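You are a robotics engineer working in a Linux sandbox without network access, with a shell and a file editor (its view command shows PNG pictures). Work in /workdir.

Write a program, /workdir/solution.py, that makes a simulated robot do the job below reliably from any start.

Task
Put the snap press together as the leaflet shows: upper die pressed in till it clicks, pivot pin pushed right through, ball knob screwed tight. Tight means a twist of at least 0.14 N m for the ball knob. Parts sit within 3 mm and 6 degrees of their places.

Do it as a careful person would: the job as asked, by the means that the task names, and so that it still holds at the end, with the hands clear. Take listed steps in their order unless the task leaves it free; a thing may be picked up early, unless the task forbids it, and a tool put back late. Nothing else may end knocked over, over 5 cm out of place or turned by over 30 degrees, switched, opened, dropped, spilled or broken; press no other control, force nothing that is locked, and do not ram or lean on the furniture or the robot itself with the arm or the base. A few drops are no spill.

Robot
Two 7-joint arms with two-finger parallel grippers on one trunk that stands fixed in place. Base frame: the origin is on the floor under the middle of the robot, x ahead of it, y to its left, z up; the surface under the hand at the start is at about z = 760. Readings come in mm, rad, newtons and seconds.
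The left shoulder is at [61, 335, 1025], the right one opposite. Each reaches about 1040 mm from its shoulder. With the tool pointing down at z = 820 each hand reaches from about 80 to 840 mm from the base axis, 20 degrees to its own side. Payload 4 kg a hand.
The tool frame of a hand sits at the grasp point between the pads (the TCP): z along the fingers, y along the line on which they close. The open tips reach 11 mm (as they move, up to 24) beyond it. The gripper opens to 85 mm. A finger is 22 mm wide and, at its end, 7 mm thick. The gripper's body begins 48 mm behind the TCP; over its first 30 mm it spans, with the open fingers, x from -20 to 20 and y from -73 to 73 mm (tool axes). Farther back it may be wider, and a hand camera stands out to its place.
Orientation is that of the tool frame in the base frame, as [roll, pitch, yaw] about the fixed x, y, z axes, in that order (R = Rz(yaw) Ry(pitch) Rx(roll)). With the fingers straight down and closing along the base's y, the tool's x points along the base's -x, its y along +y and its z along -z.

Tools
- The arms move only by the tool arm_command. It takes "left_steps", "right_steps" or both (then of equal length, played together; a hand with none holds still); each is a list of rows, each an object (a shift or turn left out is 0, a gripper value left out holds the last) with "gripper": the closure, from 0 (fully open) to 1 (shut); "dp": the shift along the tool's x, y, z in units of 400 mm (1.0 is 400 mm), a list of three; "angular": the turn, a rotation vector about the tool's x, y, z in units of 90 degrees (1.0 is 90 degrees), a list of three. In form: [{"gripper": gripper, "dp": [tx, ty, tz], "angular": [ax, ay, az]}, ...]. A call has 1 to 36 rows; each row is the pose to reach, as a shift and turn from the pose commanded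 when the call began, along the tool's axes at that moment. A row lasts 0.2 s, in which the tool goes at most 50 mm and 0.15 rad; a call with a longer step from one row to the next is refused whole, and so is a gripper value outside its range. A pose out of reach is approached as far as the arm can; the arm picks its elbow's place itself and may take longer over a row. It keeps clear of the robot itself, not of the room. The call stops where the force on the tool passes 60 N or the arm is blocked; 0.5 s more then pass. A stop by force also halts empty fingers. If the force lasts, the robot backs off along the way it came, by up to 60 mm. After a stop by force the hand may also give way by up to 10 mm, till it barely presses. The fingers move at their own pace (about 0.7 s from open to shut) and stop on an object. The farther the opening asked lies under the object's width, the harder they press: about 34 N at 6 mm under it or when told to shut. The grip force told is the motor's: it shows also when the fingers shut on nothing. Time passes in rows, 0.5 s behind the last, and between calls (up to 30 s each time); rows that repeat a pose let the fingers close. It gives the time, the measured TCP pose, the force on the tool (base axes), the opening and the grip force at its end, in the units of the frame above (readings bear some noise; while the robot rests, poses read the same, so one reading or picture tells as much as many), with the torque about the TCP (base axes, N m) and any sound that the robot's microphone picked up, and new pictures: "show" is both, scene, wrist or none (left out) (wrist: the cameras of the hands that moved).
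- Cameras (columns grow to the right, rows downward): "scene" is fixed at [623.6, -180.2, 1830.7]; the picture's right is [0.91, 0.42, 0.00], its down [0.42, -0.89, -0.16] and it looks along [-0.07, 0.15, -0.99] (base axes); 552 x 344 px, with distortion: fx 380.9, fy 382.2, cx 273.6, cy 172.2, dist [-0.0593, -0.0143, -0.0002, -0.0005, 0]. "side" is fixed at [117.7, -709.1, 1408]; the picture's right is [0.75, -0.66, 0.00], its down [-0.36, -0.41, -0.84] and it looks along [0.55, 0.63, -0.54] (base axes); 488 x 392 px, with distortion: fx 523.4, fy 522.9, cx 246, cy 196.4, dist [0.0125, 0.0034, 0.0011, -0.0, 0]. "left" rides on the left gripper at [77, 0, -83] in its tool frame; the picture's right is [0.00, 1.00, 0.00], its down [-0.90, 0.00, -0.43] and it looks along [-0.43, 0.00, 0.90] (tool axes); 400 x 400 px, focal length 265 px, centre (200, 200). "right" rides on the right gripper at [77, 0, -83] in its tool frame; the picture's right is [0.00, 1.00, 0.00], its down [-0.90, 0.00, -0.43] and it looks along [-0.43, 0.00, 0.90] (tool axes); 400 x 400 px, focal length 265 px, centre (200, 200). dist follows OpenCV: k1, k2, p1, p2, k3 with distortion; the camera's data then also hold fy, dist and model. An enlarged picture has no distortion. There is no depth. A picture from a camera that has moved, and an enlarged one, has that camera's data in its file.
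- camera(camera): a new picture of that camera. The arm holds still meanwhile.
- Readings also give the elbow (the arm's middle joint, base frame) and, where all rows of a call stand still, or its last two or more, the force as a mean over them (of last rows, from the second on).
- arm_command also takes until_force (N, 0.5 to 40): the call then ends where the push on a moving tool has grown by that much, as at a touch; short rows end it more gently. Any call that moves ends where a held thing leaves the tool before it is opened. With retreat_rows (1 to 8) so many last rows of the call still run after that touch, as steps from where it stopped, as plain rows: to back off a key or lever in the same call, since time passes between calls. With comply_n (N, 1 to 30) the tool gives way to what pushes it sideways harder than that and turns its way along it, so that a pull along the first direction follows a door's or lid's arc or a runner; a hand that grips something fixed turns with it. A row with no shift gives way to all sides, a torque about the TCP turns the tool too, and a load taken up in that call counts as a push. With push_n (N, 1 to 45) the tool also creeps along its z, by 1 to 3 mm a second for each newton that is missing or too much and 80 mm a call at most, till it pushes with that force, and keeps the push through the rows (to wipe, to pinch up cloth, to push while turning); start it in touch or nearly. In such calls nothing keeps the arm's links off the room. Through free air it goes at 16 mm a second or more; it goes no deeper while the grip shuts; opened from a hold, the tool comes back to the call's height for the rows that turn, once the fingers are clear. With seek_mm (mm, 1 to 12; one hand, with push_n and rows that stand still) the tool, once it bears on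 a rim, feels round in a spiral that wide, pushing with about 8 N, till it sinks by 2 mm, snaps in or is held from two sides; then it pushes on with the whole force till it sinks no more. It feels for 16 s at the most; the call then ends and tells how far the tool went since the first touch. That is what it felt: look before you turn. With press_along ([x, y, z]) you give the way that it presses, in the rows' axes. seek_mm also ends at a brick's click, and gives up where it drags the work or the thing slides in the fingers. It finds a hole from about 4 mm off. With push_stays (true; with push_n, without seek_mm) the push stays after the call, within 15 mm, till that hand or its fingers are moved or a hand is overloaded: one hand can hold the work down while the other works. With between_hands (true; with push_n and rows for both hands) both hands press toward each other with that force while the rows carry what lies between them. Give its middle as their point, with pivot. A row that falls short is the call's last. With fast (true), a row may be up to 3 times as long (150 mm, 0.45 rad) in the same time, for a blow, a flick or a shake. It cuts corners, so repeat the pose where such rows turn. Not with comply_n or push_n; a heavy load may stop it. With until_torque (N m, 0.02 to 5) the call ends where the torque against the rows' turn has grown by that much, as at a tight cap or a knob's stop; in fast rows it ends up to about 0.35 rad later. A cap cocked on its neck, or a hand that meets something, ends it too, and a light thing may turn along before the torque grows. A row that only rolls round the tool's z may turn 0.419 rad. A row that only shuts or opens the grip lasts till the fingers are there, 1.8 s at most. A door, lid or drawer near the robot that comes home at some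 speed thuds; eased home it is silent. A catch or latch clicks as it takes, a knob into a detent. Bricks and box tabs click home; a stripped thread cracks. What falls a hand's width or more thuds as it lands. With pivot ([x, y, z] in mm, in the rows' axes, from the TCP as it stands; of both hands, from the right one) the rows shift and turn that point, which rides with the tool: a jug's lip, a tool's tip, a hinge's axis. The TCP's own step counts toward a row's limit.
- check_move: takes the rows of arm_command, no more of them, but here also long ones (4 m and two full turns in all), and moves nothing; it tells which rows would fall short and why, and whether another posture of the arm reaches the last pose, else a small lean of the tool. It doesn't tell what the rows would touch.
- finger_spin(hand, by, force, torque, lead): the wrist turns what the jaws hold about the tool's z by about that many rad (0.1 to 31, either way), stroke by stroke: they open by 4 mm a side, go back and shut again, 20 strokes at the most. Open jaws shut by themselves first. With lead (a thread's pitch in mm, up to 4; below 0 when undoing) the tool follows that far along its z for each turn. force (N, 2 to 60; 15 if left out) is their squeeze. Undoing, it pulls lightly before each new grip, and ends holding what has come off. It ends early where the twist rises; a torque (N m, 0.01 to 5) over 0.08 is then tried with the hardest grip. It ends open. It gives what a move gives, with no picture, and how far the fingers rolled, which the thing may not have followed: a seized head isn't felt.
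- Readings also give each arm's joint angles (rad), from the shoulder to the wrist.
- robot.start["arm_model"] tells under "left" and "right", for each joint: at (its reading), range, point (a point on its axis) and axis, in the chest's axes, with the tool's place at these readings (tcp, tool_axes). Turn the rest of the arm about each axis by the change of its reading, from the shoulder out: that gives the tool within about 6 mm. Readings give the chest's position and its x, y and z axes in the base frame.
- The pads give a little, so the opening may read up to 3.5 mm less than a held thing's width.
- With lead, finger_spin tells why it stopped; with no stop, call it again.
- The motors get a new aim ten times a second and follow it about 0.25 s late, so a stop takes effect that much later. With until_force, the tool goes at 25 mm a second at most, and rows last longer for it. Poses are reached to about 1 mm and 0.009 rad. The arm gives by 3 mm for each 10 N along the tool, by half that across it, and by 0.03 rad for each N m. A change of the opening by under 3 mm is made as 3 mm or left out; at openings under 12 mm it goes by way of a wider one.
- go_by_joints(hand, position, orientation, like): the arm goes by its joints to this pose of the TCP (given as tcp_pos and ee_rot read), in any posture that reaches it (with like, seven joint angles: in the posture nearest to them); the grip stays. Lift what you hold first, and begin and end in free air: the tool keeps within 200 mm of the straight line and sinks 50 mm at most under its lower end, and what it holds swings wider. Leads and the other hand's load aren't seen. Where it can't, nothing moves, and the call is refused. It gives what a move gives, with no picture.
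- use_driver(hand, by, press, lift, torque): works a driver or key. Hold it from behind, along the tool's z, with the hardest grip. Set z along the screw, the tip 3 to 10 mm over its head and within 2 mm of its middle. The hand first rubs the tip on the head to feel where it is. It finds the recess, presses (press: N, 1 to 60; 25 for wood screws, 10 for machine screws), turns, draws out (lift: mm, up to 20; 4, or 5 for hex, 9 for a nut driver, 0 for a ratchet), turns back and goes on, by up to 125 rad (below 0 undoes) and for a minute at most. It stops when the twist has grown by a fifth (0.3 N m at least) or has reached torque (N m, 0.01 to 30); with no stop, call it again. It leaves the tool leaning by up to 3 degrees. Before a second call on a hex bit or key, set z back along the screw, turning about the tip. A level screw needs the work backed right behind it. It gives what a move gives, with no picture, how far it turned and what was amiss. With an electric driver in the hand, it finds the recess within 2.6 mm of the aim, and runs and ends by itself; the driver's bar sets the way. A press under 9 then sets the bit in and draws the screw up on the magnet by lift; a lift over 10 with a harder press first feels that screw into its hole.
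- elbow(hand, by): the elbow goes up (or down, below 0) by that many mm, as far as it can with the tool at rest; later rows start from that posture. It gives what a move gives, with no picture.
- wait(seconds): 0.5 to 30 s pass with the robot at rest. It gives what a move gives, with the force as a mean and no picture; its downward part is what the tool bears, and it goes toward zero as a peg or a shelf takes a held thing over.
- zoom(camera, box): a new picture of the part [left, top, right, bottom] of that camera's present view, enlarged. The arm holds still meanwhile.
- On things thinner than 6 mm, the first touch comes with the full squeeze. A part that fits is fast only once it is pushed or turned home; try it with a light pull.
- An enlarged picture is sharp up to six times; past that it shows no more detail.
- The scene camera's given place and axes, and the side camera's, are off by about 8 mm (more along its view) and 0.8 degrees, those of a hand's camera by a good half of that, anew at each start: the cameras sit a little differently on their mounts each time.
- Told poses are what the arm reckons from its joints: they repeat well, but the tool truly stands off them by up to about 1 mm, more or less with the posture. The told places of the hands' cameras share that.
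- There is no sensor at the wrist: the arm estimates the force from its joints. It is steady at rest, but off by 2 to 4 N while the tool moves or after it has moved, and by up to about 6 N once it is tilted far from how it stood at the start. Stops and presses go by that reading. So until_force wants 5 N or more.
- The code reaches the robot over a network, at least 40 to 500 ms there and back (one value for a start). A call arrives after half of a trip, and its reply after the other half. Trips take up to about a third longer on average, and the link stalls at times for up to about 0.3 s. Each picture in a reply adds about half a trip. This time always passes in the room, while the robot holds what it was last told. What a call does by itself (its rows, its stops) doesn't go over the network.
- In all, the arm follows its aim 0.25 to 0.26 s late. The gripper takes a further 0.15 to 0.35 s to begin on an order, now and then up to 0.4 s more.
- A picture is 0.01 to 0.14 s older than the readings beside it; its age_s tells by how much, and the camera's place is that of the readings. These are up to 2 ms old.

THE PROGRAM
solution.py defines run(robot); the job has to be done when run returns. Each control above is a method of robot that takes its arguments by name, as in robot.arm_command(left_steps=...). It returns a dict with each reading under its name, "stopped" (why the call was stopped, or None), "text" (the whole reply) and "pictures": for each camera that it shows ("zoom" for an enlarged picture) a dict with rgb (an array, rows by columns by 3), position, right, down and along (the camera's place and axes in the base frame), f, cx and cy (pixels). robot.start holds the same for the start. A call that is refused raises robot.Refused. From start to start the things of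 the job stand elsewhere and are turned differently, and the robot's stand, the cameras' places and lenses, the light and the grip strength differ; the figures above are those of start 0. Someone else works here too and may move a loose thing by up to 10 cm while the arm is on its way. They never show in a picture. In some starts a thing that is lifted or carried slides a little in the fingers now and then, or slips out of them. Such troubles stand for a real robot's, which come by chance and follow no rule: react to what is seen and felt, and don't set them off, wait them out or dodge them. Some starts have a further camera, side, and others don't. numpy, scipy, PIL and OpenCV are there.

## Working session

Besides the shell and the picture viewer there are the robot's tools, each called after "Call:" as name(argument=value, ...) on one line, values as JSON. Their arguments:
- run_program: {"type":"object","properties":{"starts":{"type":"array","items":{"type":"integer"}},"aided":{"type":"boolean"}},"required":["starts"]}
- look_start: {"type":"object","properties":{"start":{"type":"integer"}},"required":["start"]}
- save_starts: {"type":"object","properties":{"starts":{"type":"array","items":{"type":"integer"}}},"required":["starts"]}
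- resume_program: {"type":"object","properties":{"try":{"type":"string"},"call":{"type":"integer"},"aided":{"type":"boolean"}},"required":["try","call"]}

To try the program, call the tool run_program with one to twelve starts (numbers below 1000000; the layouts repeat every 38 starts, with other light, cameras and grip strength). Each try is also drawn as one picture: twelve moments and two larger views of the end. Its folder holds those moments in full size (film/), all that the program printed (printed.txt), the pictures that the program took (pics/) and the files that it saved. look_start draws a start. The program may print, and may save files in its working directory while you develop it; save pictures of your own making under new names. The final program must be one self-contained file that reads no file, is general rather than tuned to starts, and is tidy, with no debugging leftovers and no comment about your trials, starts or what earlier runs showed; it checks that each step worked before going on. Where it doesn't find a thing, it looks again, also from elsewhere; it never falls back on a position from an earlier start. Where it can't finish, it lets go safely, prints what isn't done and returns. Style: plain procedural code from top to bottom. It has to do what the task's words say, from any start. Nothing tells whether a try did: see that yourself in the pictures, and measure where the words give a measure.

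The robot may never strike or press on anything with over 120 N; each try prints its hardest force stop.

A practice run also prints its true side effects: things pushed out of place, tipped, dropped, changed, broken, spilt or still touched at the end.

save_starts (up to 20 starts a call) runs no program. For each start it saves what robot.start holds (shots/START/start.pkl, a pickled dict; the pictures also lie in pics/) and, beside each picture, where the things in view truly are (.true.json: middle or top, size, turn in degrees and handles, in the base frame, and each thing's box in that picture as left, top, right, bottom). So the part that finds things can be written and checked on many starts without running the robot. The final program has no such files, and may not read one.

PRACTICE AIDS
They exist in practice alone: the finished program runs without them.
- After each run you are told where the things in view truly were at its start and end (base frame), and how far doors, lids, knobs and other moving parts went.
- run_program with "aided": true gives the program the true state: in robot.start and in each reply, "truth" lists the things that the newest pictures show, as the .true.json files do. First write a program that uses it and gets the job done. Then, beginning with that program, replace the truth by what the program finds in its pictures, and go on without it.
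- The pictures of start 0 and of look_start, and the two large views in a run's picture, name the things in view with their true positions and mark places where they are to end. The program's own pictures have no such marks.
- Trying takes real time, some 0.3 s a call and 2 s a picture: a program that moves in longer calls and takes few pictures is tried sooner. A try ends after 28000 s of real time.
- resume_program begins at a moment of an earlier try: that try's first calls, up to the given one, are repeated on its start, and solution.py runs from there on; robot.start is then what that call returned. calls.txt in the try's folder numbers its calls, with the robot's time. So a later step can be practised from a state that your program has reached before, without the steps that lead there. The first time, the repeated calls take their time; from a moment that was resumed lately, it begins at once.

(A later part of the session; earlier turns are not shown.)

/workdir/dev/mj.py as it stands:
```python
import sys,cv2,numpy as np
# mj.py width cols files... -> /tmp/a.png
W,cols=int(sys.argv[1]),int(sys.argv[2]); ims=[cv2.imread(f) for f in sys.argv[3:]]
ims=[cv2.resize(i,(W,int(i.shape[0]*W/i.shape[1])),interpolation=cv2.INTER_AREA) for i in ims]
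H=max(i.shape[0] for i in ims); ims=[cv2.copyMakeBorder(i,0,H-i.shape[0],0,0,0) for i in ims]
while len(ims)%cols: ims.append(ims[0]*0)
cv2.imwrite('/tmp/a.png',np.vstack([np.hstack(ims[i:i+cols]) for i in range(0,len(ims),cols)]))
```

```bash
cd /workdir/runs; ls 051_start58 | grep -v '^v[0-9]\|state_' ; cat 051_start58/printed.txt | tail -15; for d in 051_*; do echo == $d; grep -E "PRINT|STOPPED|REFUSED|TEXT|stroke|centre_knob|check (pin|knob)|hand_over|put_down" $d/log.txt | cut -c1-170; done | head -220
```

```text
calls.txt
film
film.png
log.txt
pics
printed.txt
solution.py
lower die: the lower die didn't go in
The press is put together.
== 051_start103
[382 713s]  hand_over left [ 552. -130.  867.]
[455 882s]  TEXT heard: snap
[517 1003s]  hand_over right [657. -76. 978.]
[678 1274s]  check pin 0.07 d[ 0.36 -0.92  0.07] tilt[ 0.1 -0.5] yaw 0.1 
[742 1371s]  check knob 7.90 d[-0.69 -0.31  7.9 ] tilt[ 0.  -0.8] yaw -0.0 
[750 1381s]  check pin 0.25 d[ 0.41 -0.64  0.25] tilt[ 0.4 -0.6] yaw 0.1 
[791 1435s]  centre_knob right 60 guard 0.8 [ 3.  -4.2  0. ]
[880 1682s]  stroke 90/4.5 twist 0.13 heard: snap
[952 1830s]  stroke 35/4.5 twist 0.19 heard: snap
[958 1842s]  stroke 35/4.5 twist 0.49 heard: snap
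[964 1852s]  stroke 25/4.5 twist 0.24 heard: snap
[980 1877s]  check knob -0.58 d[ 0.35 -0.07 -0.58] tilt[ 0.2 -0.8] yaw 1.8 
[988 1889s]  check pin 0.52 d[ 0.22 -0.56  0.52] tilt[ 0.3 -1.2] yaw -0.0 
[992 1895s] PRINT The press is put together.
== 051_start58
[158 417s] PRINT lower die: the lower die didn't go in
[394 837s]  STOPPED arm_command stopped in row 8 (left hand): it sank and bears again, or is held from two sides; the commanded pose is now the measured one
[442 911s]  hand_over left [595.  42. 862.]
[522 1108s]  TEXT heard: snap
[565 1198s]  hand_over right [ 528. -141.  858.]
[749 1517s]  check pin 0.18 d[-0.02 -0.32  0.18] tilt[ 0.5 -0.5] yaw -0.0 
[836 1662s]  check knob 7.66 d[-0.21  0.32  7.66] tilt[0.3 0.2] yaw -0.2 
[842 1673s]  check pin 0.67 d[ 0.38 -0.52  0.67] tilt[ 0.6 -0.7] yaw -0.1 
[861 1698s]  centre_knob right 75 guard None [-0.1 -0.4 -0.1]
[895 1789s]  stroke 90/4.5 twist 0.13 heard: snap
[1036 2102s]  stroke 35/4.5 twist 0.35 heard: snap
[1040 2110s]  stroke 25/4.5 twist 0.50 heard: snap
[1047 2122s]  check knob -1.40 d[-0.26  0.46 -1.4 ] tilt[ 0.1 -0. ] yaw -0.9 
[1054 2135s]  check pin 3.95 d[-0.35 -0.84  3.95] tilt[-1.4 -2. ] yaw -0.2 
[1072 2171s]  check pin 0.20 d[-0.15 -0.55  0.2 ] tilt[ 0.4 -0.5] yaw -0.1 
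[1076 2178s] PRINT The press is put together.
== 051_start59
[147 365s] PRINT spring: the spring is no longer where it was
[346 686s]  put_down left
[375 747s]  hand_over right [550. 149. 820.]
[455 925s]  TEXT heard: snap
[654 1292s]  check pin 0.23 d[ 0.58 -0.68  0.23] tilt[ 0.6 -0.3] yaw -0.0 
[725 1395s]  check knob 7.87 d[-0.89 -0.35  7.87] tilt[-0.2  0.2] yaw -0.0 
[737 1411s]  check pin 0.45 d[-0.49 -0.73  0.45] tilt[-1.1 -0.6] yaw -0.1 
[773 1460s]  centre_knob left 75 guard 0.9 [-0.5  0.3  0.4]
[929 1852s]  stroke 35/4.5 twist 0.16 heard: snap
[933 1862s]  stroke 35/4.5 twist 0.34 heard: snap
[938 1872s]  stroke 25/4.5 twist 0.36 heard: snap
[954 1894s]  check knob 0.63 d[-1.58 -0.79  0.63] tilt[-0.6  1.2] yaw 0.3 
[964 1909s]  check pin 0.21 d[-0.29 -0.62  0.21] tilt[-0.2 -1.1] yaw -0.1 
[968 1913s] PRINT The press is put together.
== 051_start61
[292 640s]  STOPPED arm_command stopped in row 8 (right hand): it sank and bears again, or is held from two sides; the commanded pose is now the measured one
[328 700s]  hand_over left [635. 219. 869.]
[410 920s]  TEXT heard: snap
[606 1355s] PRINT lever: the lever isn't in its place
[836 1906s] PRINT lever: the lever didn't go in
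[1028 2325s]  check pin 0.21 d[ 0.51 -0.85  0.21] tilt[ 0.3 -0.1] yaw -0.0 
[1102 2467s]  check knob 7.78 d[-0.27  0.26  7.78] tilt[0.2 0.6] yaw -0.1 
[1119 2496s]  check pin 0.30 d[ 0.95 -0.98  0.3 ] tilt[ 0.6 -0.6] yaw 0.0 
[1154 2588s]  centre_knob left 75 guard 0.9 [3.  1.  2.2]
[1232 2961s]  stroke 90/4.5 twist 0.12 heard: snap
[1301 3249s]  stroke 35/4.5 twist 0.16 heard: snap
[1306 3268s]  stroke 35/4.5 twist 0.35 heard: snap
[1311 3283s]  stroke 25/4.5 twist 0.31 heard: snap
[1323 3308s]  check knob 0.06 d[-0.98  0.34  0.06] tilt[-0.1  0.1] yaw 0.5 
[1345 3377s]  centre_knob left 75 guard 0.9 [ 2.1 -0.2 -0.9]
[1358 3406s]  check knob 0.39 d[-0.72  0.28  0.39] tilt[-0.4 -0.6] yaw 0.2 
[1372 3425s]  check pin 0.15 d[-0.15 -0.97  0.15] tilt[ 0.3 -0.7] yaw 0.0 
[1376 3431s] PRINT The press is put together.
== 051_start62
[289 597s]  STOPPED arm_command stopped in row 8 (left hand): it sank and bears again, or is held from two sides; the commanded pose is now the measured one
[335 665s]  hand_over left [627.  94. 855.]
[422 859s]  TEXT heard: snap
[600 1190s]  check pin 0.56 d[ 0.8  -0.59  0.56] tilt[ 0.  -0.7] yaw 0.1 
[679 1300s]  check knob 8.07 d[0.22 0.54 8.07] tilt[-0. -0.] yaw -0.1 
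[684 1308s]  check pin 0.78 d[ 0.04 -0.81  0.78] tilt[ 0.5 -0.9] yaw 0.1 
[711 1347s]  centre_knob left 90 guard 1.0 [-2.1 -2.4 -2.6]
[853 1728s]  stroke 35/4.5 twist 0.25 heard: snap
[857 1736s]  stroke 25/4.5 twist 0.34 heard: snap
[869 1758s]  check knob 0.43 d[0.27 0.3  0.43] tilt[0.5 0.5] yaw 0.1 
[875 1768s]  check pin 0.52 d[-0.28 -0.79  0.52] tilt[ 0.6 -0.7] yaw 0.1 
[880 1775s] PRINT The press is put together.
== 051_start65
[270 576s]  STOPPED arm_command stopped in row 8 (right hand): it sank and bears again, or is held from two sides; the commanded pose is now the measured one
[304 629s]  hand_over left [ 570. -130.  850.]
[387 845s]  TEXT heard: snap
[437 947s]  hand_over right [600.  23. 932.]
[617 1261s]  check pin 0.21 d[ 0.54 -0.8   0.21] tilt[ 0.1 -0.8] yaw 0.0 
[687 1373s]  check knob 7.93 d[-0.23  0.14  7.93] tilt[-0.2 -0.5] yaw 0.2 
[694 1382s]  check pin 0.24 d[ 0.54 -0.89  0.24] tilt[ 0.1 -0.7] yaw 0.0 
[735 1440s]  centre_knob right 60 guard 0.8 [ 0.9 -1.5  2.1]
[882 1840s]  stroke 35/4.5 twist 0.16 heard: snap
[886 1849s]  stroke 35/4.5 twist 0.24 heard: snap
[892 1861s]  stroke 25/4.5 twist 0.27 heard: snap
[909 1890s]  check knob 0.71 d[-0.11 -0.18  0.71] tilt[-0.4  0.2] yaw 0.4 
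[948 1943s]  centre_knob right 60 guard 0.8 [-1.2 -0.9  1.1]
[964 1967s]  check knob 0.71 d[ 0.1  -0.16  0.71] tilt[-0.4 -0.4] yaw -0.1 
[971 1976s]  check pin 0.71 d[ 0.86 -0.95  0.71] tilt[ 0.4 -0.6] yaw 0.0 
[973 1979s] PRINT The press is put together.
== 051_start97
[282 647s]  STOPPED arm_command stopped in row 8 (left hand): it sank and bears again, or is held from two sides; the commanded pose is now the measured one
[314 697s]  put_down left
[348 766s]  hand_over right [641. 202. 876.]
[436 982s]  TEXT heard: snap
[635 1387s]  check pin 0.97 d[ 0.19 -0.63  0.97] tilt[-0.2 -0.7] yaw 0.0 
[717 1518s]  check knob 7.90 d[-0.6  -0.27  7.9 ] tilt[0.  0.4] yaw 0.1 
[727 1534s]  check pin 0.91 d[ 0.55 -0.74  0.91] tilt[-0.1 -1.1] yaw -0.0 
[756 1581s]  centre_knob left 75 guard 1.0 [ 1.6  0.8 -1.1]
[874 1938s]  stroke 35/4.5 twist 0.13 heard: snap
[905 2004s]  stroke 35/4.5 twist 0.29 heard: snap
[909 2014s]  stroke 25/4.5 twist 0.39 heard: snap
[922 2041s]  check knob 0.20 d[-0.03 -0.56  0.2 ] tilt[0.3 0.2] yaw 1.1 
[932 2059s]  check pin 0.19 d[-0.09 -0.71  0.19] tilt[-0.1 -1.8] yaw -0.1 
[936 2065s] PRINT The press is put together.
== 051_start99
[342 658s]  hand_over left [544.  62. 825.]
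[427 858s]  TEXT heard: snap
[538 1069s]  REFUSED go_by_joints it found no way there; nothing moved
[591 1153s]  check pin 0.33 d[-0.27 -0.7   0.33] tilt[-0.3 -0.1] yaw -0.0 
[663 1259s]  check knob 8.12 d[-0.13 -0.3   8.12] tilt[0.1 0.4] yaw 0.7 
[675 1272s]  check pin 0.61 d[-0.45 -0.69  0.61] tilt[-0.7 -0.4] yaw -0.0 
[707 1320s]  centre_knob left 75 guard 1.0 [ 0.1  1.3 -3.3]
[711 1331s]  stroke 90/4.5 twist 0.18 heard: snap
[752 1438s]  stroke 90/4.5 twist 0.18 heard: snap
[820 1631s]  stroke 35/4.5 twist 0.20 heard: snap
[840 1671s]  stroke 35/4.5 twist 0.36 heard: snap
[848 1682s]  stroke 25/4.5 twist 0.30 heard: snap
[860 1705s]  check knob 0.36 d[-0.09 -0.16  0.36] tilt[-0.3  1.4] yaw 1.8 
[888 1741s]  centre_knob left 75 guard 1.0 [-0.8  1.4 -2.7]
[902 1765s]  check knob 0.18 d[0.36 0.06 0.18] tilt[-0.5  0.5] yaw 0.3 
[915 1786s]  check pin 0.59 d[ 0.21 -0.84  0.59] tilt[ 0.1 -0.6] yaw -0.1 
[918 1791s] PRINT The press is put together.
```

```bash
cd /workdir/runs; grep -E "frame moved|calibrated|=====" 051_start103/log.txt | sed -E 's/moved \[[^f]*frame moved/../' | cut -c1-130 | awk '!/\[ ?-?0\.[0-9 ]* +-?0\.[0-9 ]*\]/' | head -30; echo; sed -n '/===== lever/,/===== pin/p' 051_start61/log.txt | cut -c1-200
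```

```text
[29 146s] calibrated [ 722.81 -229.17  759.96] -87.5 [0.75 0.82 0.87]  left [-1.27 -1.94 -7.13 -0.04 -0.3   0.05]
[37 158s] calibrated [ 722.88 -228.4   759.98] -87.4 [0.75 0.82 0.87 0.88 0.78]  left [-1.85 -1.37 -7.24 -0.03 -0.29 -0.02]
[57 193s] calibrated [ 721.77 -228.17  759.98] -87.3 [0.78 0.91 0.82]  right [ 2.41 -4.12 -1.91 -0.04  0.07  0.1 ]
[65 208s] calibrated [ 721.69 -228.15  759.98] -87.3 [0.78 0.91 0.83 0.9  0.79]  right [ 2.47 -3.85 -1.49  0.02  0.08  0.08]
[107 308s] ===== lower die
[202 437s] ===== spring
[267 539s] ===== ram
[334 646s]  v24_m_ram .. [-0.7  1. ] 
[350 669s] ===== upper die
[480 937s]  v29_m_upperdie .. [ -0.7 -11.8] 
[486 947s]  v30_m_upperdie .. [ 0.9 -3.6] 
[486 947s] ===== lever
[617 1171s] ===== pin
[678 1274s] ===== knob
[742 1371s] ===== tighten
[980 1877s] ===== straighten

[431 964s] ===== lever
[435 984s]  v20_r_lever [ 355.8 -158.6  776.4] z[-0.09  0.03  1.  ] sup 0.87 
[435 985s]  examine lever [ 356. -158.  776.] True
[435 986s]  plan right -95 slope 69 cost 0.6 36
[447 1006s]  last_look right lever [-0.21 -0.01  0.29]
[459 1016s]  grip right lever 20.4 -> 12.0 [-0.2 -0.8 -0.1]
[491 1098s]  v21_m_lever moved [-0.3   0.22 -0.7 ] [-0.8 -0.3 -0.1] sup [0.98 0.91 0.94] [0.87 0.79 0.82] frame moved [0.1 0.4] 
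[504 1119s]  v22_m_lever moved [-0.43 -0.09 -1.25] [-0.   2.4 -0.1] sup [0.96] [0.85] frame moved [ 0.6 -0.2] 
[511 1135s]  v23_m_lever moved [ 0.34 -0.19  0.05] [-0.1 -0.6  0. ] sup [0.98] [0.89] frame moved [ 0.1 -0.1] 
[512 1140s]  ease r went 16.4 short 2.33 F [ 1.28 -0.04  0.7 ]
[513 1142s]  v24_m_lever moved [-0.71 -0.04 -0.5 ] [ 0.   0.3 -0.1] sup [0.95] [0.81] frame moved [-0.1  0.1] 
[520 1161s]  v25_m_lever moved [-0.44  0.04 -0.5 ] [-0.   0.5  0.2] sup [0.94] [0.88] frame moved [0.2 0.1] 
[521 1170s]  ease r went 17.6 short 2.13 F [-0.56 -2.92  1.4 ]
[522 1172s]  v26_m_lever moved [ 1.02 -0.08  1.  ] [-0.   0.4  0.2] sup [0.95] [0.91] frame moved [-0.3  0. ] 
[529 1187s]  v27_m_lever moved [ 0.28 -0.02 -0.11] [ 0.1  0.4 -0.2] sup [0.97] [0.89] frame moved [ 0.2 -0. ] 
[530 1193s]  ease r went 16.5 short 2.54 F [-1.36 -0.52  0.9 ]
[531 1194s]  v28_m_lever moved [-0.25 -0.06 -0.3 ] [-0.   0.6 -0.1] sup [0.97] [0.93] frame moved [-0.1  0.1] 
[531 1194s]  seat_lever False d[-4.26  0.07  4.06] tilt[-1.4  0.2] yaw -0.1
[550 1244s]  v29_m_lever moved [0.1  0.14 1.47] [-0.2 -1.6 -0.1] sup [0.97 0.91 0.95] [0.87 0.8  0.78] frame moved [-0.6 -0.1] 
[563 1262s]  v30_m_lever moved [-0.24 -0.01 -0.69] [ 0.   1.5 -0.1] sup [0.96] [0.85] frame moved [0.2 0. ] 
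[570 1277s]  v31_m_lever moved [-0.07 -0.05 -1.27] [-0.1  0.1  0.1] sup [0.95] [0.89] frame moved [ 0.3 -0.1] 
[571 1283s]  ease r went 17.7 short 1.73 F [1.58 0.06 1.6 ]
[572 1284s]  v32_m_lever moved [-0.05  0.08  0.14] [ 0.1  0.6 -0.1] sup [0.94] [0.89] frame moved [0.1 0.2] 
[579 1302s]  v33_m_lever moved [0.57 0.11 0.21] [ 0.  -0.1  0.2] sup [0.96] [0.84] frame moved [ 0. -0.] 
[580 1312s]  ease r went 18.2 short 1.77 F [ 1.07 -2.58  3.1 ]
[581 1313s]  v34_m_lever moved [-0.33 -0.11  0.15] [-0.1  0.3  0.1] sup [0.96] [0.92] frame moved [0.  0.1] 
[583 1320s]  seat_lever True d[-4.85  0.08 -0.29] tilt[ 0.4 -0. ] yaw 0.0
[591 1332s]  v35_m_lever moved [-3.25 -0.1  -0.2 ] [ 0.  -0.3  0.1] sup [0.94 0.91] [0.85 0.84] frame moved [ 0.4 -0.4] 
[606 1355s]  v36_m_lever moved [-3.83 -0.14  0.  ] [-0.4 -0.4  0. ] sup [0.94 0.93 0.84 0.84] [0.83 0.84 0.8  0.9 ] frame moved [-0.2  0.2] 
[606 1355s] PRINT lever: the lever isn't in its place
[606 1355s] ===== recover
[623 1376s]  v37_survey fra[607 -12 872] lea[909 100 893] kno[720 183 804] pin[ 678 -215  767] rac[719 228 773] res[ 423 -170  768] lev[586 -41 974] lower die:NONE spring:NONE ram:NONE upper die:NONE
[642 1410s]  v38_r_lever [585.8 -41.  974.3] z[-0.08  0.05  1.  ] sup 0.92 
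[642 1410s]  examine lever [586. -41. 974.] True
[642 1410s] ===== lever
[646 1422s]  v39_r_lever [586.1 -41.3 974.4] z[-0.08  0.05  1.  ] sup 0.88 
[646 1422s]  examine lever [586. -41. 974.] True
[646 1423s]  plan right -95 slope 68 cost 0.6 52
[651 1431s]  last_look right lever [0.33 1.56 0.38]
[661 1441s]  grip right lever 20.4 -> 12.0 [1.3 0.1 0.4]
[682 1492s]  v40_m_lever moved [-2.14  0.18  0.55] [ -0.7 -12.   -0.2] sup [0.93 0.83 0.96] [0.86 0.8  0.85] frame moved [0.6 0.1] 
[695 1514s]  ease r went 7.8 short 2.07 F [ 0.16 -1.38  3.2 ]
[696 1515s]  v41_m_lever moved [-2.17 -0.31 -1.36] [-0.1  5.6 -0.2] sup [0.93] [0.82] frame moved [ 0.5 -0.1] 
[703 1526s]  v42_m_lever moved [-0.98  0.12 -1.38] [0.1 2.2 0. ] sup [0.91] [0.81] frame moved [ 0.3 -0. ] 
[710 1542s]  v43_m_lever moved [-0.75  0.11 -0.82] [0.  0.1 0.1] sup [0.9] [0.85] frame moved [-0.1  0.2] 
[711 1550s]  ease r went 15.8 short 3.64 F [-2.78 -1.46 -0.4 ]
[712 1551s]  v44_m_lever moved [ 0.11 -0.1   0.48] [-0.   0.7  0.1] sup [0.89] [0.86] frame moved [0.5 0.1] 
[719 1565s]  v45_m_lever moved [ 0.53 -0.21  0.13] [-0.1 -0.1 -0. ] sup [0.9] [0.91] frame moved [-0.3 -0.1] 
[720 1571s]  ease r went 16.6 short 1.78 F [-0.46 -0.72 -0.3 ]
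[721 1572s]  v46_m_lever moved [0.52 0.2  0.3 ] [0.1 1.4 0. ] sup [0.91] [0.88] frame moved [0.3 0.1] 
[721 1572s]  seat_lever False d[-5.01  0.13  3.99] tilt[-1.9  0.1] yaw 0.1
[737 1611s]  v47_m_lever moved [2.68 0.28 2.41] [-0.7 -2.2 -0.3] sup [0.94 0.91 0.93] [0.8  0.76 0.81] frame moved [-1.2 -0.2] 
[750 1631s]  v48_m_lever moved [-1.84 -0.01 -2.07] [0.  1.8 0. ] sup [0.9] [0.76] frame moved [0.6 0. ] 
[751 1637s]  ease r went 16.3 short 3.03 F [-1.78  0.54  1.4 ]
[752 1638s]  v49_m_lever moved [-0.6  -0.05 -0.41] [-0.   0.4  0. ] sup [0.95] [0.89] frame moved [ 0.3 -0. ] 
[757 1652s]  v50_m_lever moved [ 0.35 -0.14  0.34] [-0.  -0.1  0. ] sup [0.95] [0.84] frame moved [0. 0.] 
[758 1660s]  ease r went 15.5 short 2.81 F [-0.02 -1.14  1.5 ]
[759 1661s]  v51_m_lever moved [-0.48 -0.06  0.22] [-0.   0.5  0.1] sup [0.91] [0.9] frame moved [-0.1  0.2] 
[766 1680s]  v52_m_lever moved [ 0.33  0.09 -0.2 ] [-0.  -0.2  0.2] sup [0.94] [0.86] frame moved [-0.2  0. ] 
[767 1688s]  ease r went 14.9 short 3.73 F [-0.12 -3.84  1.7 ]
[768 1690s]  v53_m_lever moved [ 0.33 -0.03 -0.3 ] [-0.  -0.1 -0.1] sup [0.92] [0.89] frame moved [ 0.1 -0. ] 
[775 1704s]  v54_m_lever moved [ 0.63 -0.06  0.08] [-0.  -3.  -0.1] sup [0.9] [0.83] frame moved [-0.1 -0.1] 
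[776 1708s]  ease r went 16.6 short 2.42 F [-0.54 -1.78  2.9 ]
[777 1710s]  v55_m_lever moved [0.17 0.09 0.54] [0.  1.7 0. ] sup [0.91] [0.88] frame moved [0.2 0. ] 
[777 1710s]  seat_lever False d[-5.15 -0.19  4.9 ] tilt[-2.2 -0.1] yaw -0.1
[793 1775s]  v56_m_lever moved [0.65 0.03 2.32] [-0.8 -2.4 -0.5] sup [0.92 0.9  0.9 ] [0.86 0.77 0.75] frame moved [-0.7  0. ] 
[803 1793s]  v57_m_lever moved [-1.33 -0.24 -0.83] [-0.   1.   0.1] sup [0.96] [0.85] frame moved [0.5 0. ] 
[804 1801s]  ease r went 17.2 short 1.64 F [-1.34 -2.88  0.8 ]
[805 1802s]  v58_m_lever moved [-1.56  0.2  -1.26] [ 0.1  1.9 -0. ] sup [0.9] [0.89] frame moved [0.7 0.2] 
[812 1823s]  v59_m_lever moved [-0.56 -0.11 -1.39] [-0.1 -1.8  0.1] sup [0.9] [0.88] frame moved [-0.4 -0. ] 
[813 1833s]  ease r went 18.6 short 2.68 F [-2.78 -2.96  3.7 ]
[814 1835s]  v60_m_lever moved [0.3  0.22 0.52] [ 0.2  2.  -0.1] sup [0.93] [0.9] frame moved [-0.7 -0.1] 
[820 1855s]  ease r went 8.8 short 1.71 F [-0.99 -4.86 -2.1 ]
[821 1856s]  v61_m_lever moved [-0.63  0.19  0.02] [-0.1 -2.4  0.4] sup [0.92] [0.9] frame moved [0.3 0. ] 
[822 1865s]  ease r went 17.0 short 3.39 F [-1.93 -4.94  1.3 ]
[823 1866s]  v62_m_lever moved [ 0.41 -0.12  0.05] [-0.1  1.  -0. ] sup [0.89] [0.87] frame moved [-0.1 -0.2] 
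[830 1885s]  v63_m_lever moved [-0.59 -0.21  0.72] [-0.  -3.4 -0.1] sup [0.93] [0.85] frame moved [ 0.1 -0.1] 
[831 1893s]  ease r went 15.4 short 3.39 F [-0.29 -3.96  3.2 ]
[832 1894s]  v64_m_lever moved [-0.07  0.01 -1.36] [ 0.1  0.6 -0.1] sup [0.91] [0.91] frame moved [0.5 0.2] 
[832 1894s]  seat_lever False d[-6.13 -0.55  6.18] tilt[-1.5 -0.2] yaw 0.1
[836 1906s] PRINT lever: the lever didn't go in
[836 1906s] ===== recover
[837 1911s]  ease r went 49.1 short 5.88 F [-0.42  0.06 -2.8 ]
[854 1933s]  v65_survey fra[607 -12 872] lea[909 100 893] kno[720 183 804] pin[ 678 -215  767] rac[719 228 773] res[ 423 -170  768] lower die:NONE spring:NONE ram:NONE upper die:NONE
[871 1973s]  v66_m_upperdie moved [-0.21  0.35  0.18] [ 0.5  0.2 -0. ] sup [0.99 0.98] [0.86 0.86] frame moved [-0.5 -0.1] 
[871 1973s]  check upper die -0.31 d[-0.07  0.4  -0.31] tilt[ 0.7 -0.1] yaw 0.1 
[871 1973s] ===== lever
[901 2073s]  v67_m_lever moved [ 2.17 -0.1   5.22] [ 0.  -2.  -0.6] sup [0.83 0.9  0.95] [0.8  0.82 0.83] frame moved [ 0.8 -0.3] 
[914 2097s]  ease r went 5.6 short 3.57 F [-2.16 -0.94  2.8 ]
[915 2098s]  v68_m_lever moved [-1.96  0.14 -1.48] [0.1 4.4 0.1] sup [0.91] [0.82] frame moved [0.4 0.1] 
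[922 2112s]  v69_m_lever moved [-0.1   0.15 -0.7 ] [0.  0.5 0.1] sup [0.94] [0.86] frame moved [0.2 0.1] 
[923 2119s]  ease r went 16.2 short 2.90 F [-1.88 -0.98  1.7 ]
[924 2120s]  v70_m_lever moved [-0.06 -0.19  0.08] [ 0.   0.1 -0. ] sup [0.94] [0.89] frame moved [0.6 0. ] 
[930 2138s]  v71_m_lever moved [-1.13 -0.1  -1.17] [-0.2  0.8  0.3] sup [0.93] [0.86] frame moved [-0.1 -0. ] 
[931 2148s]  ease r went 16.0 short 3.72 F [-2.01 -3.54  2.  ]
[932 2149s]  v72_m_lever moved [ 1.03 -0.14  0.89] [ 0.1 -0.2 -0. ] sup [0.94] [0.88] frame moved [-0.   0.1] 
[939 2166s]  v73_m_lever moved [2.19 0.32 0.19] [ 0.1 -3.8  0.1] sup [0.95] [0.86] frame moved [-0.4  0. ] 
[940 2172s]  ease r went 18.2 short 2.40 F [1.27 0.3  0.6 ]
[941 2173s]  v74_m_lever moved [ 0.2  -0.05 -0.63] [-0.   0.1  0.1] sup [0.94] [0.89] frame moved [ 0.8 -0.2] 
[947 2191s]  seat_lever True d[-3.17 -0.53  2.29] tilt[0.1 0. ] yaw 0.1
[955 2200s]  v75_m_lever moved [-0.71 -0.38 -0.23] [ 0.1 -0.4  0.1] sup [0.91 0.94] [0.89 0.79] frame moved [-0.4 -0. ] 
[955 2200s]  check lever -0.26 d[-0.3  -0.34 -0.26] tilt[-0.4 -0.1] yaw 0.1 
[955 2200s] ===== pin
```

View /workdir/runs/051_start103/film.png

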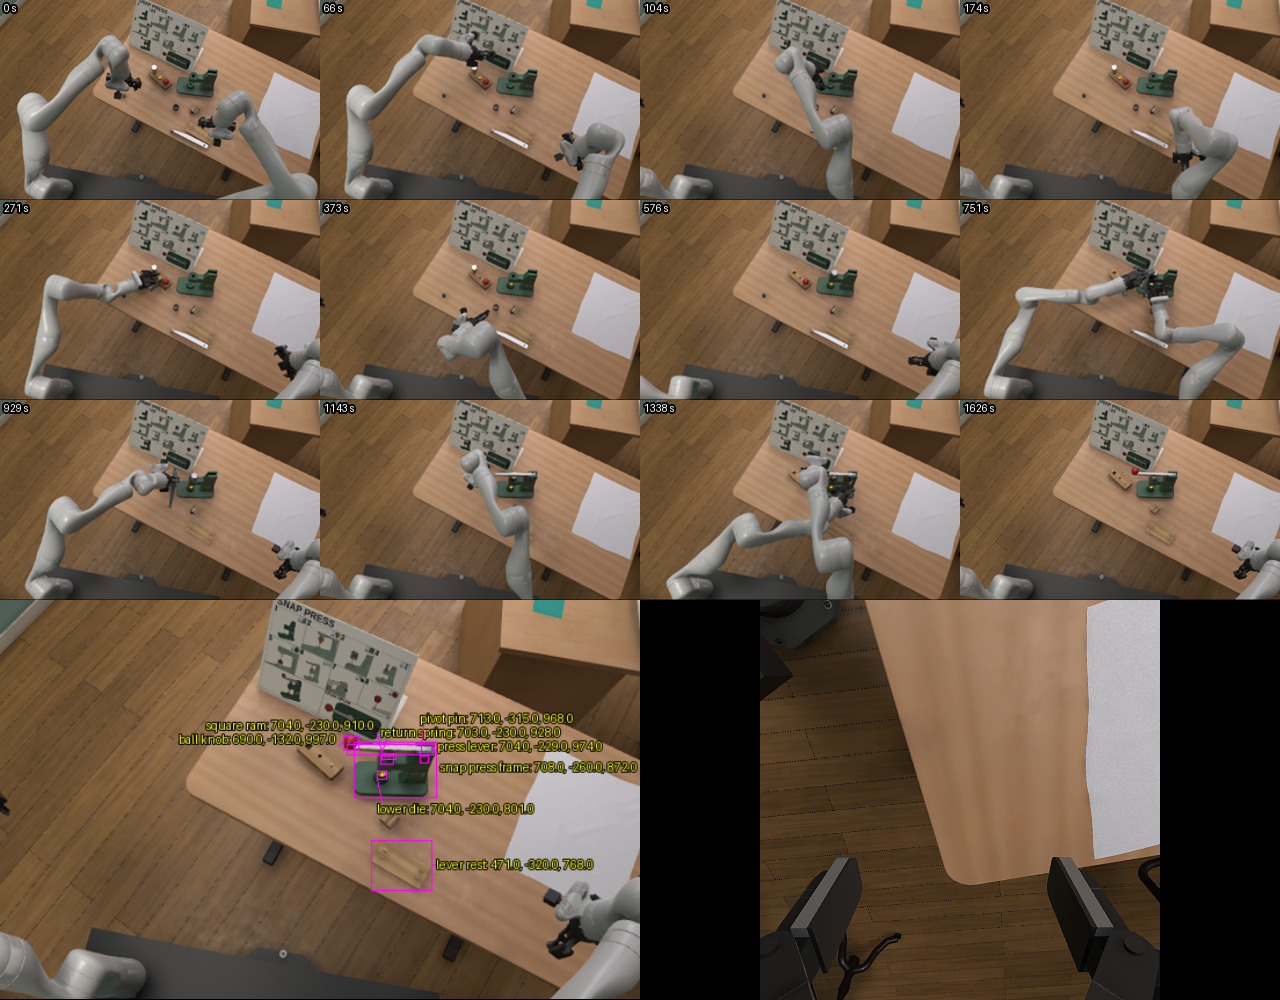

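```bash
cd /workdir/runs; sed -n '/===== upper die/,/===== lever/p' 051_start103/log.txt | cut -c1-190; for n in 58 59 62 65 97 99 103; do echo == $n; sed -n '/===== lever/,/===== pin/p' 051_start$n/log.txt | grep -E "plan|m_lever|ease|seat_lever|check" | sed -E 's/sup .*frame moved/fm/' | cut -c1-130; done
```

```text
[350 669s] ===== upper die
[362 687s]  v26_r_upperdie [602.1 132.4 772.3] z[0. 0. 1.] sup 0.96 
[362 687s]  examine upper die [601. 129. 772.] True
[362 689s]  plan left stem slope 89 cost 22.3 8
[371 701s]  last_look left upper die [-1.43 -0.96 -0.58]
[380 709s]  grip left upper die 16.7 -> 8.1 [ 0.7 -0.2  0.6]
[382 713s]  hand_over left [ 552. -130.  867.]
[394 735s]  v27_m_upperdie moved [-1.11  0.59  0.03] [ 0.5  0.3 -0.1] sup [1. 1.] [0. 0.] frame moved [-0.  0.] 
[403 745s]  grip right upper die 30.7 -> 21.7 [-1.8 -3.   1.4]
[431 806s]  v28_m_upperdie moved [ 0.66 -0.16 -0.04] [-0.1  1.7 -0.3] sup [0.98 0.95 0.95] [0.87 0.96 0.9 ] frame moved [ 0.6 -0.9] 
[441 829s]  press l 40.0 z 968.0 [37.5  2. ]
[442 836s]  press l 40.0 z 968.0 [39.6  1.9]
[442 836s]  hold_down left 40 True [ 1.6 -0.2 39.6] slope 0
[455 882s]  TEXT heard: snap
[455 882s]  press r 12 z -0.1 [ 40.1 -11.4]
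[456 889s]  press r 2 z -0.3 [39.9 -2.4]
[480 937s]  v29_m_upperdie moved [  0.3  -17.9   -1.31] [ 0.2  1.4 -0. ] sup [0.13 0.91] [0.62 0.62] frame moved [ -0.7 -11.8] 
[486 947s]  v30_m_upperdie moved [  0.72 -18.74  -1.32] [-0.5  1.2  0.1] sup [0.38 0.99 0.97 0.8 ] [0.81 0.76 0.65 0.69] frame moved [ 0.9 -3.6] 
[486 947s]  check upper die -0.58 d[ 0.28 -2.99 -0.58] tilt[1.2 0.7] yaw -3.0 
[486 947s] ===== lever
== 58
[551 1176s]  plan right -95 slope 88 cost 7.1 16
[580 1232s]  v25_m_lever moved [-0.06  0.08 -0.11] [0.1 2.3 0.1] fm [ 0.9 -1.2] 
[608 1285s]  v26_m_lever moved [-0.61 -0.03  0.23] [-0.9 -0.1 -0.4] fm [-0.9  0.8] 
[621 1300s]  v27_m_lever moved [-0.28  0.18  2.18] [-0.1 -1.4  0.3] fm [ 0.4 -0.3] 
[623 1305s]  v28_m_lever moved [-0.24  0.06  0.52] [-0.   0.2 -0.2] fm [ 0.3 -0.2] 
[629 1320s]  seat_lever True d[-0.44  0.04  0.02] tilt[0.  0.1] yaw -0.0
[645 1344s]  v29_m_lever moved [-1.85  0.16 -0.25] [ 0.1 -0.1 -1. ] fm [0.3 0.1] 
[653 1357s]  v30_m_lever moved [-1.46  0.69 -0.25] [-0.3 -0.2 -0.9] fm [-0.2  0.6] 
[653 1357s]  check lever -0.25 d[-1.48 -0.05 -0.25] tilt[-0.2  0.3] yaw -1.0 
== 59
[491 1002s]  plan right -95 slope 50 cost 1.8 30
[551 1131s]  v30_m_lever moved [-1.34 -0.05  1.25] [-0.2 -0.5  0.2] fm [ 0.6 -0.1] 
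[564 1147s]  v31_m_lever moved [ 0.43 -0.06 -0.95] [-0.4  0.1  0.2] fm [-0.3  0.2] 
[566 1154s]  v32_m_lever moved [-1.28 -0.01  1.89] [ 0.2 -0.7 -0.5] fm [0.2 0.2] 
[569 1162s]  seat_lever True d[-1.01 -0.96  0.86] tilt[ 0.2 -0.2] yaw -0.1
[583 1180s]  v33_m_lever moved [-0.58 -0.6   0.  ] [ 0.1  0.  -0.4] fm [-0.2 -0.3] 
[583 1180s]  check lever 0.11 d[-0.47 -0.44  0.11] tilt[ 0.  -0.1] yaw -0.4 
== 62
[453 925s]  plan left -95 slope 89 cost 1.0 42
[491 1006s]  v25_m_lever moved [-0.31 -0.84  0.1 ] [ 3.3  0.2 -0. ] fm [ 0.2 -0.1] 
[504 1024s]  v26_m_lever moved [ 0.06 -0.16 -0.84] [-0.9 -0.1 -0.2] fm [0.5 0.1] 
[506 1032s]  v27_m_lever moved [ 0.04 -0.01 -0.63] [-0.3 -0.2  0.1] fm [ 0.4 -0.2] 
[508 1041s]  seat_lever True d[-0.45 -0.03  0.79] tilt[-0.1 -0. ] yaw 0.0
[520 1059s]  v28_m_lever moved [ 0.15  0.4  -0.48] [ 0.1 -0.2 -0.1] fm [ 0.  -0.1] 
[520 1059s]  check lever -0.57 d[ 0.07  0.67 -0.57] tilt[-0.2 -0.1] yaw -0.1 
== 65
[415 915s]  plan right -95 slope 70 cost 11.0 6
[456 984s]  v22_m_lever moved [-1.28 -0.75  3.71] [ 1.9 -2.3 -1.5] fm [ 0.  -0.2] 
[494 1051s]  v23_m_lever moved [1.7  0.1  1.49] [-2.3 -2.1  0.1] fm [0.2 0.7] 
[507 1065s]  v24_m_lever moved [-0.41 -0.01  0.43] [-0.3 -0.4  0.1] fm [-0.3  0.1] 
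[509 1072s]  v25_m_lever moved [-1.34 -0.06 -0.33] [-0.   0.1 -0.1] fm [1.2 0.8] 
[515 1087s]  seat_lever True d[0.82 0.06 1.45] tilt[-0.3 -0.1] yaw 0.2
[532 1112s]  v26_m_lever moved [ 1.25  0.6  -0.06] [-0.  -0.  -0.3] fm [-0.6 -0.7] 
[541 1127s]  v27_m_lever moved [-0.61  0.22 -0.09] [ 0.2 -0.3 -0.1] fm [-0.1 -0.6] 
[541 1127s]  check lever 0.04 d[0.12 1.17 0.04] tilt[-0.3 -0.1] yaw -0.4 
== 97
[470 1058s]  plan right -95 slope 69 cost 2.0 30
[534 1199s]  v23_m_lever moved [ 0.78  0.07 -2.15] [ 0.2 -0.2 -0.4] fm [0.4 0.1] 
[547 1219s]  v24_m_lever moved [0.33 0.27 0.83] [-0.   0.4 -0.3] fm [-0.5  0.3] 
[549 1229s]  v25_m_lever moved [-0.83  0.12 -0.38] [-0.1 -0.4  0.1] fm [-0.1 -0.2] 
[554 1240s]  seat_lever True d[ 0.13 -0.63  0.81] tilt[0.3 0.1] yaw 0.0
[567 1258s]  v26_m_lever moved [ 0.38 -0.49 -0.29] [ 0.2 -0.1  0.1] fm [ 0.5 -0.1] 
[567 1258s]  check lever -0.33 d[-0.12 -0.32 -0.33] tilt[-0.1 -0.2] yaw 0.2 
== 99
[453 919s]  plan right -95 slope 70 cost 0.6 36
[484 986s]  v22_m_lever moved [ 0.18 -0.1  -0.62] [ 2.6 -0.5 -0.8] fm [0.8 0.1] 
[495 1001s]  v23_m_lever moved [0.53 0.21 0.57] [-0.2 -2.1 -0. ] fm [ 0.1 -0.3] 
[497 1007s]  v24_m_lever moved [-0.61 -0.14  0.35] [-0.4  0.3  0.1] fm [-0.1 -0. ] 
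[501 1016s]  seat_lever True d[0.22 0.39 0.89] tilt[-0.2 -0.2] yaw 0.4
[512 1030s]  v25_m_lever moved [-0.64  0.68 -0.25] [-0.3 -0.1  0.5] fm [-0.5  0.1] 
[512 1030s]  check lever -0.25 d[-0.18  0.49 -0.25] tilt[-0.1  0.3] yaw 0.4 
== 103
[492 971s]  plan right -95 slope 70 cost 10.4 14
[531 1031s]  v32_m_lever moved [ 0.1  -0.14  0.3 ] [ 1.4 -0.4 -0.5] fm [ 0.1 -0.1] 
[581 1114s]  v33_m_lever moved [-0.44  0.26  2.27] [1.3 0.7 0.4] fm [-0.  -0.7] 
[594 1128s]  v34_m_lever moved [-1.01  0.17  2.43] [ 0.1  0.2 -0.4] fm [0.1 0.4] 
[596 1135s]  v35_m_lever moved [-0.46  0.02  0.92] [ 0.1 -0.4 -0.2] fm [ 0.8 -0.6] 
[601 1148s]  seat_lever True d[0.29 1.2  0.12] tilt[0. 0.] yaw 0.0
[617 1171s]  v36_m_lever moved [ 0.58 -0.13  0.02] [-0.1 -0.2  1.6] fm [-0.4 -0.3] 
[617 1171s]  check lever -0.11 d[ 1.05 -0.3  -0.11] tilt[-0.2  0.1] yaw 1.2 
```

```bash
cd /workdir/runs/051_start61; python3 ../../dev/mj.py 1800 3 v22_m_lever.jpg v24_m_lever.jpg v26_m_lever.jpg v28_m_lever.jpg v34_m_lever.jpg v46_m_lever.jpg; cd /workdir/dev; sed -n '/"lever"/,+6p' p1_shapes.py | head -50
```

```text
    "lever": shape(
        [on_edge(np.r_[LEVER_SIDE + (0, 0, 5.7), LEVER_SIDE - (0, 0, 5.7)]),
         lathe((7.2, 0.5), (8.6, 2), (8.6, 10), (7.6, 11)) + (STUD, 0, 0),
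         lathe((3.85, 11), (3.85, 22), (3.1, 23)) + (STUD, 0, 0)],
        [(oblong(-105, -16.4, -5.6, 5.6, 11), UP), (oblong(-16.4, 18.1, -5.6, 5.6, 11), UP),
         (grid((-178, -105), -5.6, 11), UP), (grid((-178, -105), 5.6, 11), UP),
         (on_edge(circle(4.5, 5.7)), (0, 1, 0)), (on_edge(circle(4.5, -5.7)), (0, -1, 0))]),
    "lever": shift(*PIVOT),
    "pin": shift(*PIVOT) @ shift(y=-CHEEK) @ turn("x", 90),
    "knob": shift(*PIVOT) @ shift(STUD, 0, 11),
}


def corners(name, pose):
```

View /tmp/a.png

```text
read_image /tmp/a.png failed: ret.returncode=1, ret.stderr=b'convert: the picture is 5400x3600 pixels; each side may be at most 4096\n'
```

```bash
cd /workdir/dev; sed -n '95,175p' p1_shapes.py; grep -n "" ../runs/051_start103/calls.txt | sed -n '438,481p' | cut -c1-150
```

```text
def lathe(*profile, count=36):
    return np.vstack([circle(radius, z, count) for radius, z in profile])


def grid(xs, ys, zs):
    return np.array(list(itertools.product(*map(np.atleast_1d, (xs, ys, zs)))), float)


def oblong(x0, x1, y0, y1, z):
    return np.array([(x0, y0, z), (x1, y0, z), (x1, y1, z), (x0, y1, z)], float)


def slab(core, radius, z0, z1, fillet):
    """A polygon grown by radius and drawn out along z, with rounded rims."""
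    profile = [(radius - fillet * (1 - np.cos(a)), z) for a in np.radians([0, 30, 60, 90])
               for z in (z0 + fillet * (1 - np.sin(a)), z1 - fillet * (1 - np.sin(a)))]
    core = np.c_[np.array(core, float)[:, :2], np.zeros(len(core))]
    return (core[:, None] + lathe(*profile, count=24)).reshape(-1, 3)


def on_edge(points):
    """A shape drawn in x and y, stood up into x and z."""
    return points[:, [0, 2, 1]]


def solid(points):
    hull = ConvexHull(points)
    points = points[hull.vertices]
    normals = unit(np.unique(np.r_[hull.equations[:, :3], DIAGONALS].round(2), axis=0))
    low, high = points.min(0), points.max(0)
    return {"points": points, "normals": normals, "reach": (points @ normals.T).max(0), "low": low, "high": high,
            "middle": np.r_[(low + high) / 2, 1], "radius": norm(points - (low + high) / 2, axis=1).max()}


def shape(solids, lines=()):
    """Convex solids, and closed lines (with the way that they face) that show on them."""
    solids = [solid(points) for points in solids]
    return {"solids": solids, "lines": lines, "corners": np.vstack([grid(*zip(piece["low"], piece["high"])) for piece in solids])}


# The frame's origin is on the table under the ram; x points to the column, -y to the pin's head.
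ANVIL, GUIDE_TOP, FORK_FLOOR, FORK_TOP, CHEEK = 39.5, 151.8, 197.0, 223.0, 16.0
PIVOT = np.array([85.3, 0, 208.2])
STUD = -185.0
COLUMN_CORES = ([(19, 116.8), (75, 109), (75, 155.9), (19, 148.8)],
                [(59.3, 160), (65.6, 194), (108.3, 194), (111.6, 123), (69, 94), (55, 113)],
                [(68.5, 110), (71.5, 19), (123.7, 19), (111, 127)], [(56, 19), (75, 43), (90, 19)])
CHEEK_CORE = oblong(68.7, 107.4, 200.6, 219.4, 0)
LEVER_SIDE = np.array([(17.2, 11, 0), (19.2, 10.2, 0), (20, 8.2, 0), (20, -7.7, 0), (19.2, -9.7, 0), (17.2, -10.5, 0),
                       (-105, -10.5, 0), (-178, 0.3, 0), (-178, 11, 0)])
BALL = [(17.8 * np.cos(a), 19 + 17.8 * np.sin(a)) for a in np.radians(np.linspace(-30, 88, 11))]

SHAPES = {
    "frame": shape(
        [slab(oblong(-52.5, 112.8, -27.6, 27.6, 0), 22.3, 1.6, 19.2, 3.4),
         lathe((21.8, 19.2), (17.9, ANVIL)),
         slab(oblong(-12.6, 12.6, -12.6, 12.6, 0), 8.3, 112.2, GUIDE_TOP, 1.5),
         lathe((20.75, GUIDE_TOP), (20.75, 155), (20.25, 155.5)),
         *[on_edge(slab(core, 3, -15.8, 15.8, 3)) for core in COLUMN_CORES],
         on_edge(slab(CHEEK_CORE, 3.6, 7, CHEEK, 0.5)),
         on_edge(slab(CHEEK_CORE, 3.6, -CHEEK, -7, 0.5)),
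         grid((106, 111.2), (-7, 7), (FORK_FLOOR, 210.7))],
        [(circle(4.7, ANVIL), UP), (circle(17.6, ANVIL), UP), (circle(17.9, 155.5), UP),
         (oblong(-8.4, 8.4, -8.4, 8.4, GUIDE_TOP), UP),
         (on_edge(circle(4.4, CHEEK)) + PIVOT, (0, 1, 0)), (on_edge(circle(4.4, -CHEEK)) + PIVOT, (0, -1, 0))]),
    "lower die": shape([lathe((11.5, 14.3), (11.9, 14.7), (11.9, 30.6), (11.5, 31)), lathe((4, 0), (4.7, 0.8), (4.7, 14.3))],
                       [(circle(11.5, 31), UP)]),
    "spring": shape([lathe((14.3, 0), (15.6, 1.3), (15.6, 30.7), (14.3, 32))]),
    "ram": shape([lathe((15, 80), (16.5, 81.5), (16.5, 90.2), (13.7, 93)),
                  np.r_[grid((-7.9, 7.9), (-7.9, 7.9), (2.5, 80)), oblong(-6, 6, -6, 6, 0)]],
                 [(circle(14.6, 93), UP)] + [(grid(7.9 * x, 7.9 * y, (2.5, 80)), (0.4 * x, 0.4 * y, 0)) for x in (-1, 1) for y in (-1, 1)]),
    "upper die": shape([lathe((10.3, 0), (11, 0.7), (11, 14.8), (10.5, 15.3)), lathe((4, 15.3), (4, 23), (2.8, 24.5))],
                       [(circle(10.6, 15.3), UP)]),
    "lever": shape(
        [on_edge(np.r_[LEVER_SIDE + (0, 0, 5.7), LEVER_SIDE - (0, 0, 5.7)]),
         lathe((7.2, 0.5), (8.6, 2), (8.6, 10), (7.6, 11)) + (STUD, 0, 0),
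         lathe((3.85, 11), (3.85, 22), (3.1, 23)) + (STUD, 0, 0)],
        [(oblong(-105, -16.4, -5.6, 5.6, 11), UP), (oblong(-16.4, 18.1, -5.6, 5.6, 11), UP),
         (grid((-178, -105), -5.6, 11), UP), (grid((-178, -105), 5.6, 11), UP),
         (on_edge(circle(4.5, 5.7)), (0, 1, 0)), (on_edge(circle(4.5, -5.7)), (0, -1, 0))]),
    "pin": shape([lathe((8.3, 0), (8.95, 0.7), (8.95, 10.9), (7.85, 12)), lathe((2.7, -38), (3.85, -35.3), (3.85, 0))]),
438:438 735.7 s go_by_joints
439:439 737.9 s arm_command
440:440 738.6 s arm_command
441:441 740.8 s arm_command
442:442 743.0 s arm_command
443:443 744.5 s arm_command
444:444 745.3 s arm_command
445:445 746.1 s arm_command
446:446 746.9 s arm_command
447:447 747.9 s arm_command
448:448 748.6 s arm_command
449:449 749.4 s arm_command
450:450 750.2 s arm_command
451:451 751.0 s arm_command
452:452 751.8 s arm_command
453:453 753.8 s arm_command
454:454 755.0 s arm_command
455:455 757.1 s arm_command
456:456 759.3 s arm_command
457:457 760.9 s arm_command
458:458 762.3 s arm_command
459:459 764.5 s arm_command
460:460 766.3 s arm_command
461:461 767.8 s arm_command
462:462 768.7 s arm_command
463:463 768.8 s zoom
464:464 771.0 s go_by_joints
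465:465 773.1 s go_by_joints
466:466 774.6 s go_by_joints
467:467 776.1 s go_by_joints
468:468 777.7 s go_by_joints
469:469 779.8 s go_by_joints
470:470 782.5 s arm_command
471:471 784.5 s go_by_joints
472:472 786.7 s go_by_joints
473:473 789.1 s go_by_joints
474:474 790.8 s go_by_joints
475:475 792.5 s go_by_joints
476:476 794.4 s go_by_joints
477:477 796.3 s go_by_joints
478:478 798.2 s go_by_joints
479:479 800.0 s arm_command
480:480 800.0 s zoom
481:481 803.6 s go_by_joints
```

```bash
cd /workdir/runs/051_start61; python3 ../../dev/mj.py 600 3 v22_m_lever.jpg v24_m_lever.jpg v26_m_lever.jpg v28_m_lever.jpg v34_m_lever.jpg v46_m_lever.jpg; cp /tmp/a.png /tmp/b.png; cd ../051_start103; python3 ../../dev/mj.py 1800 1 v28_m_upperdie.jpg v29_m_upperdie.jpg; ls pics | wc -l; ls film
```

```text
230
00_0s.png
01_66s.png
02_104s.png
03_174s.png
04_271s.png
05_373s.png
06_576s.png
07_751s.png
08_929s.png
09_1143s.png
10_1338s.png
11_1626s.png
```

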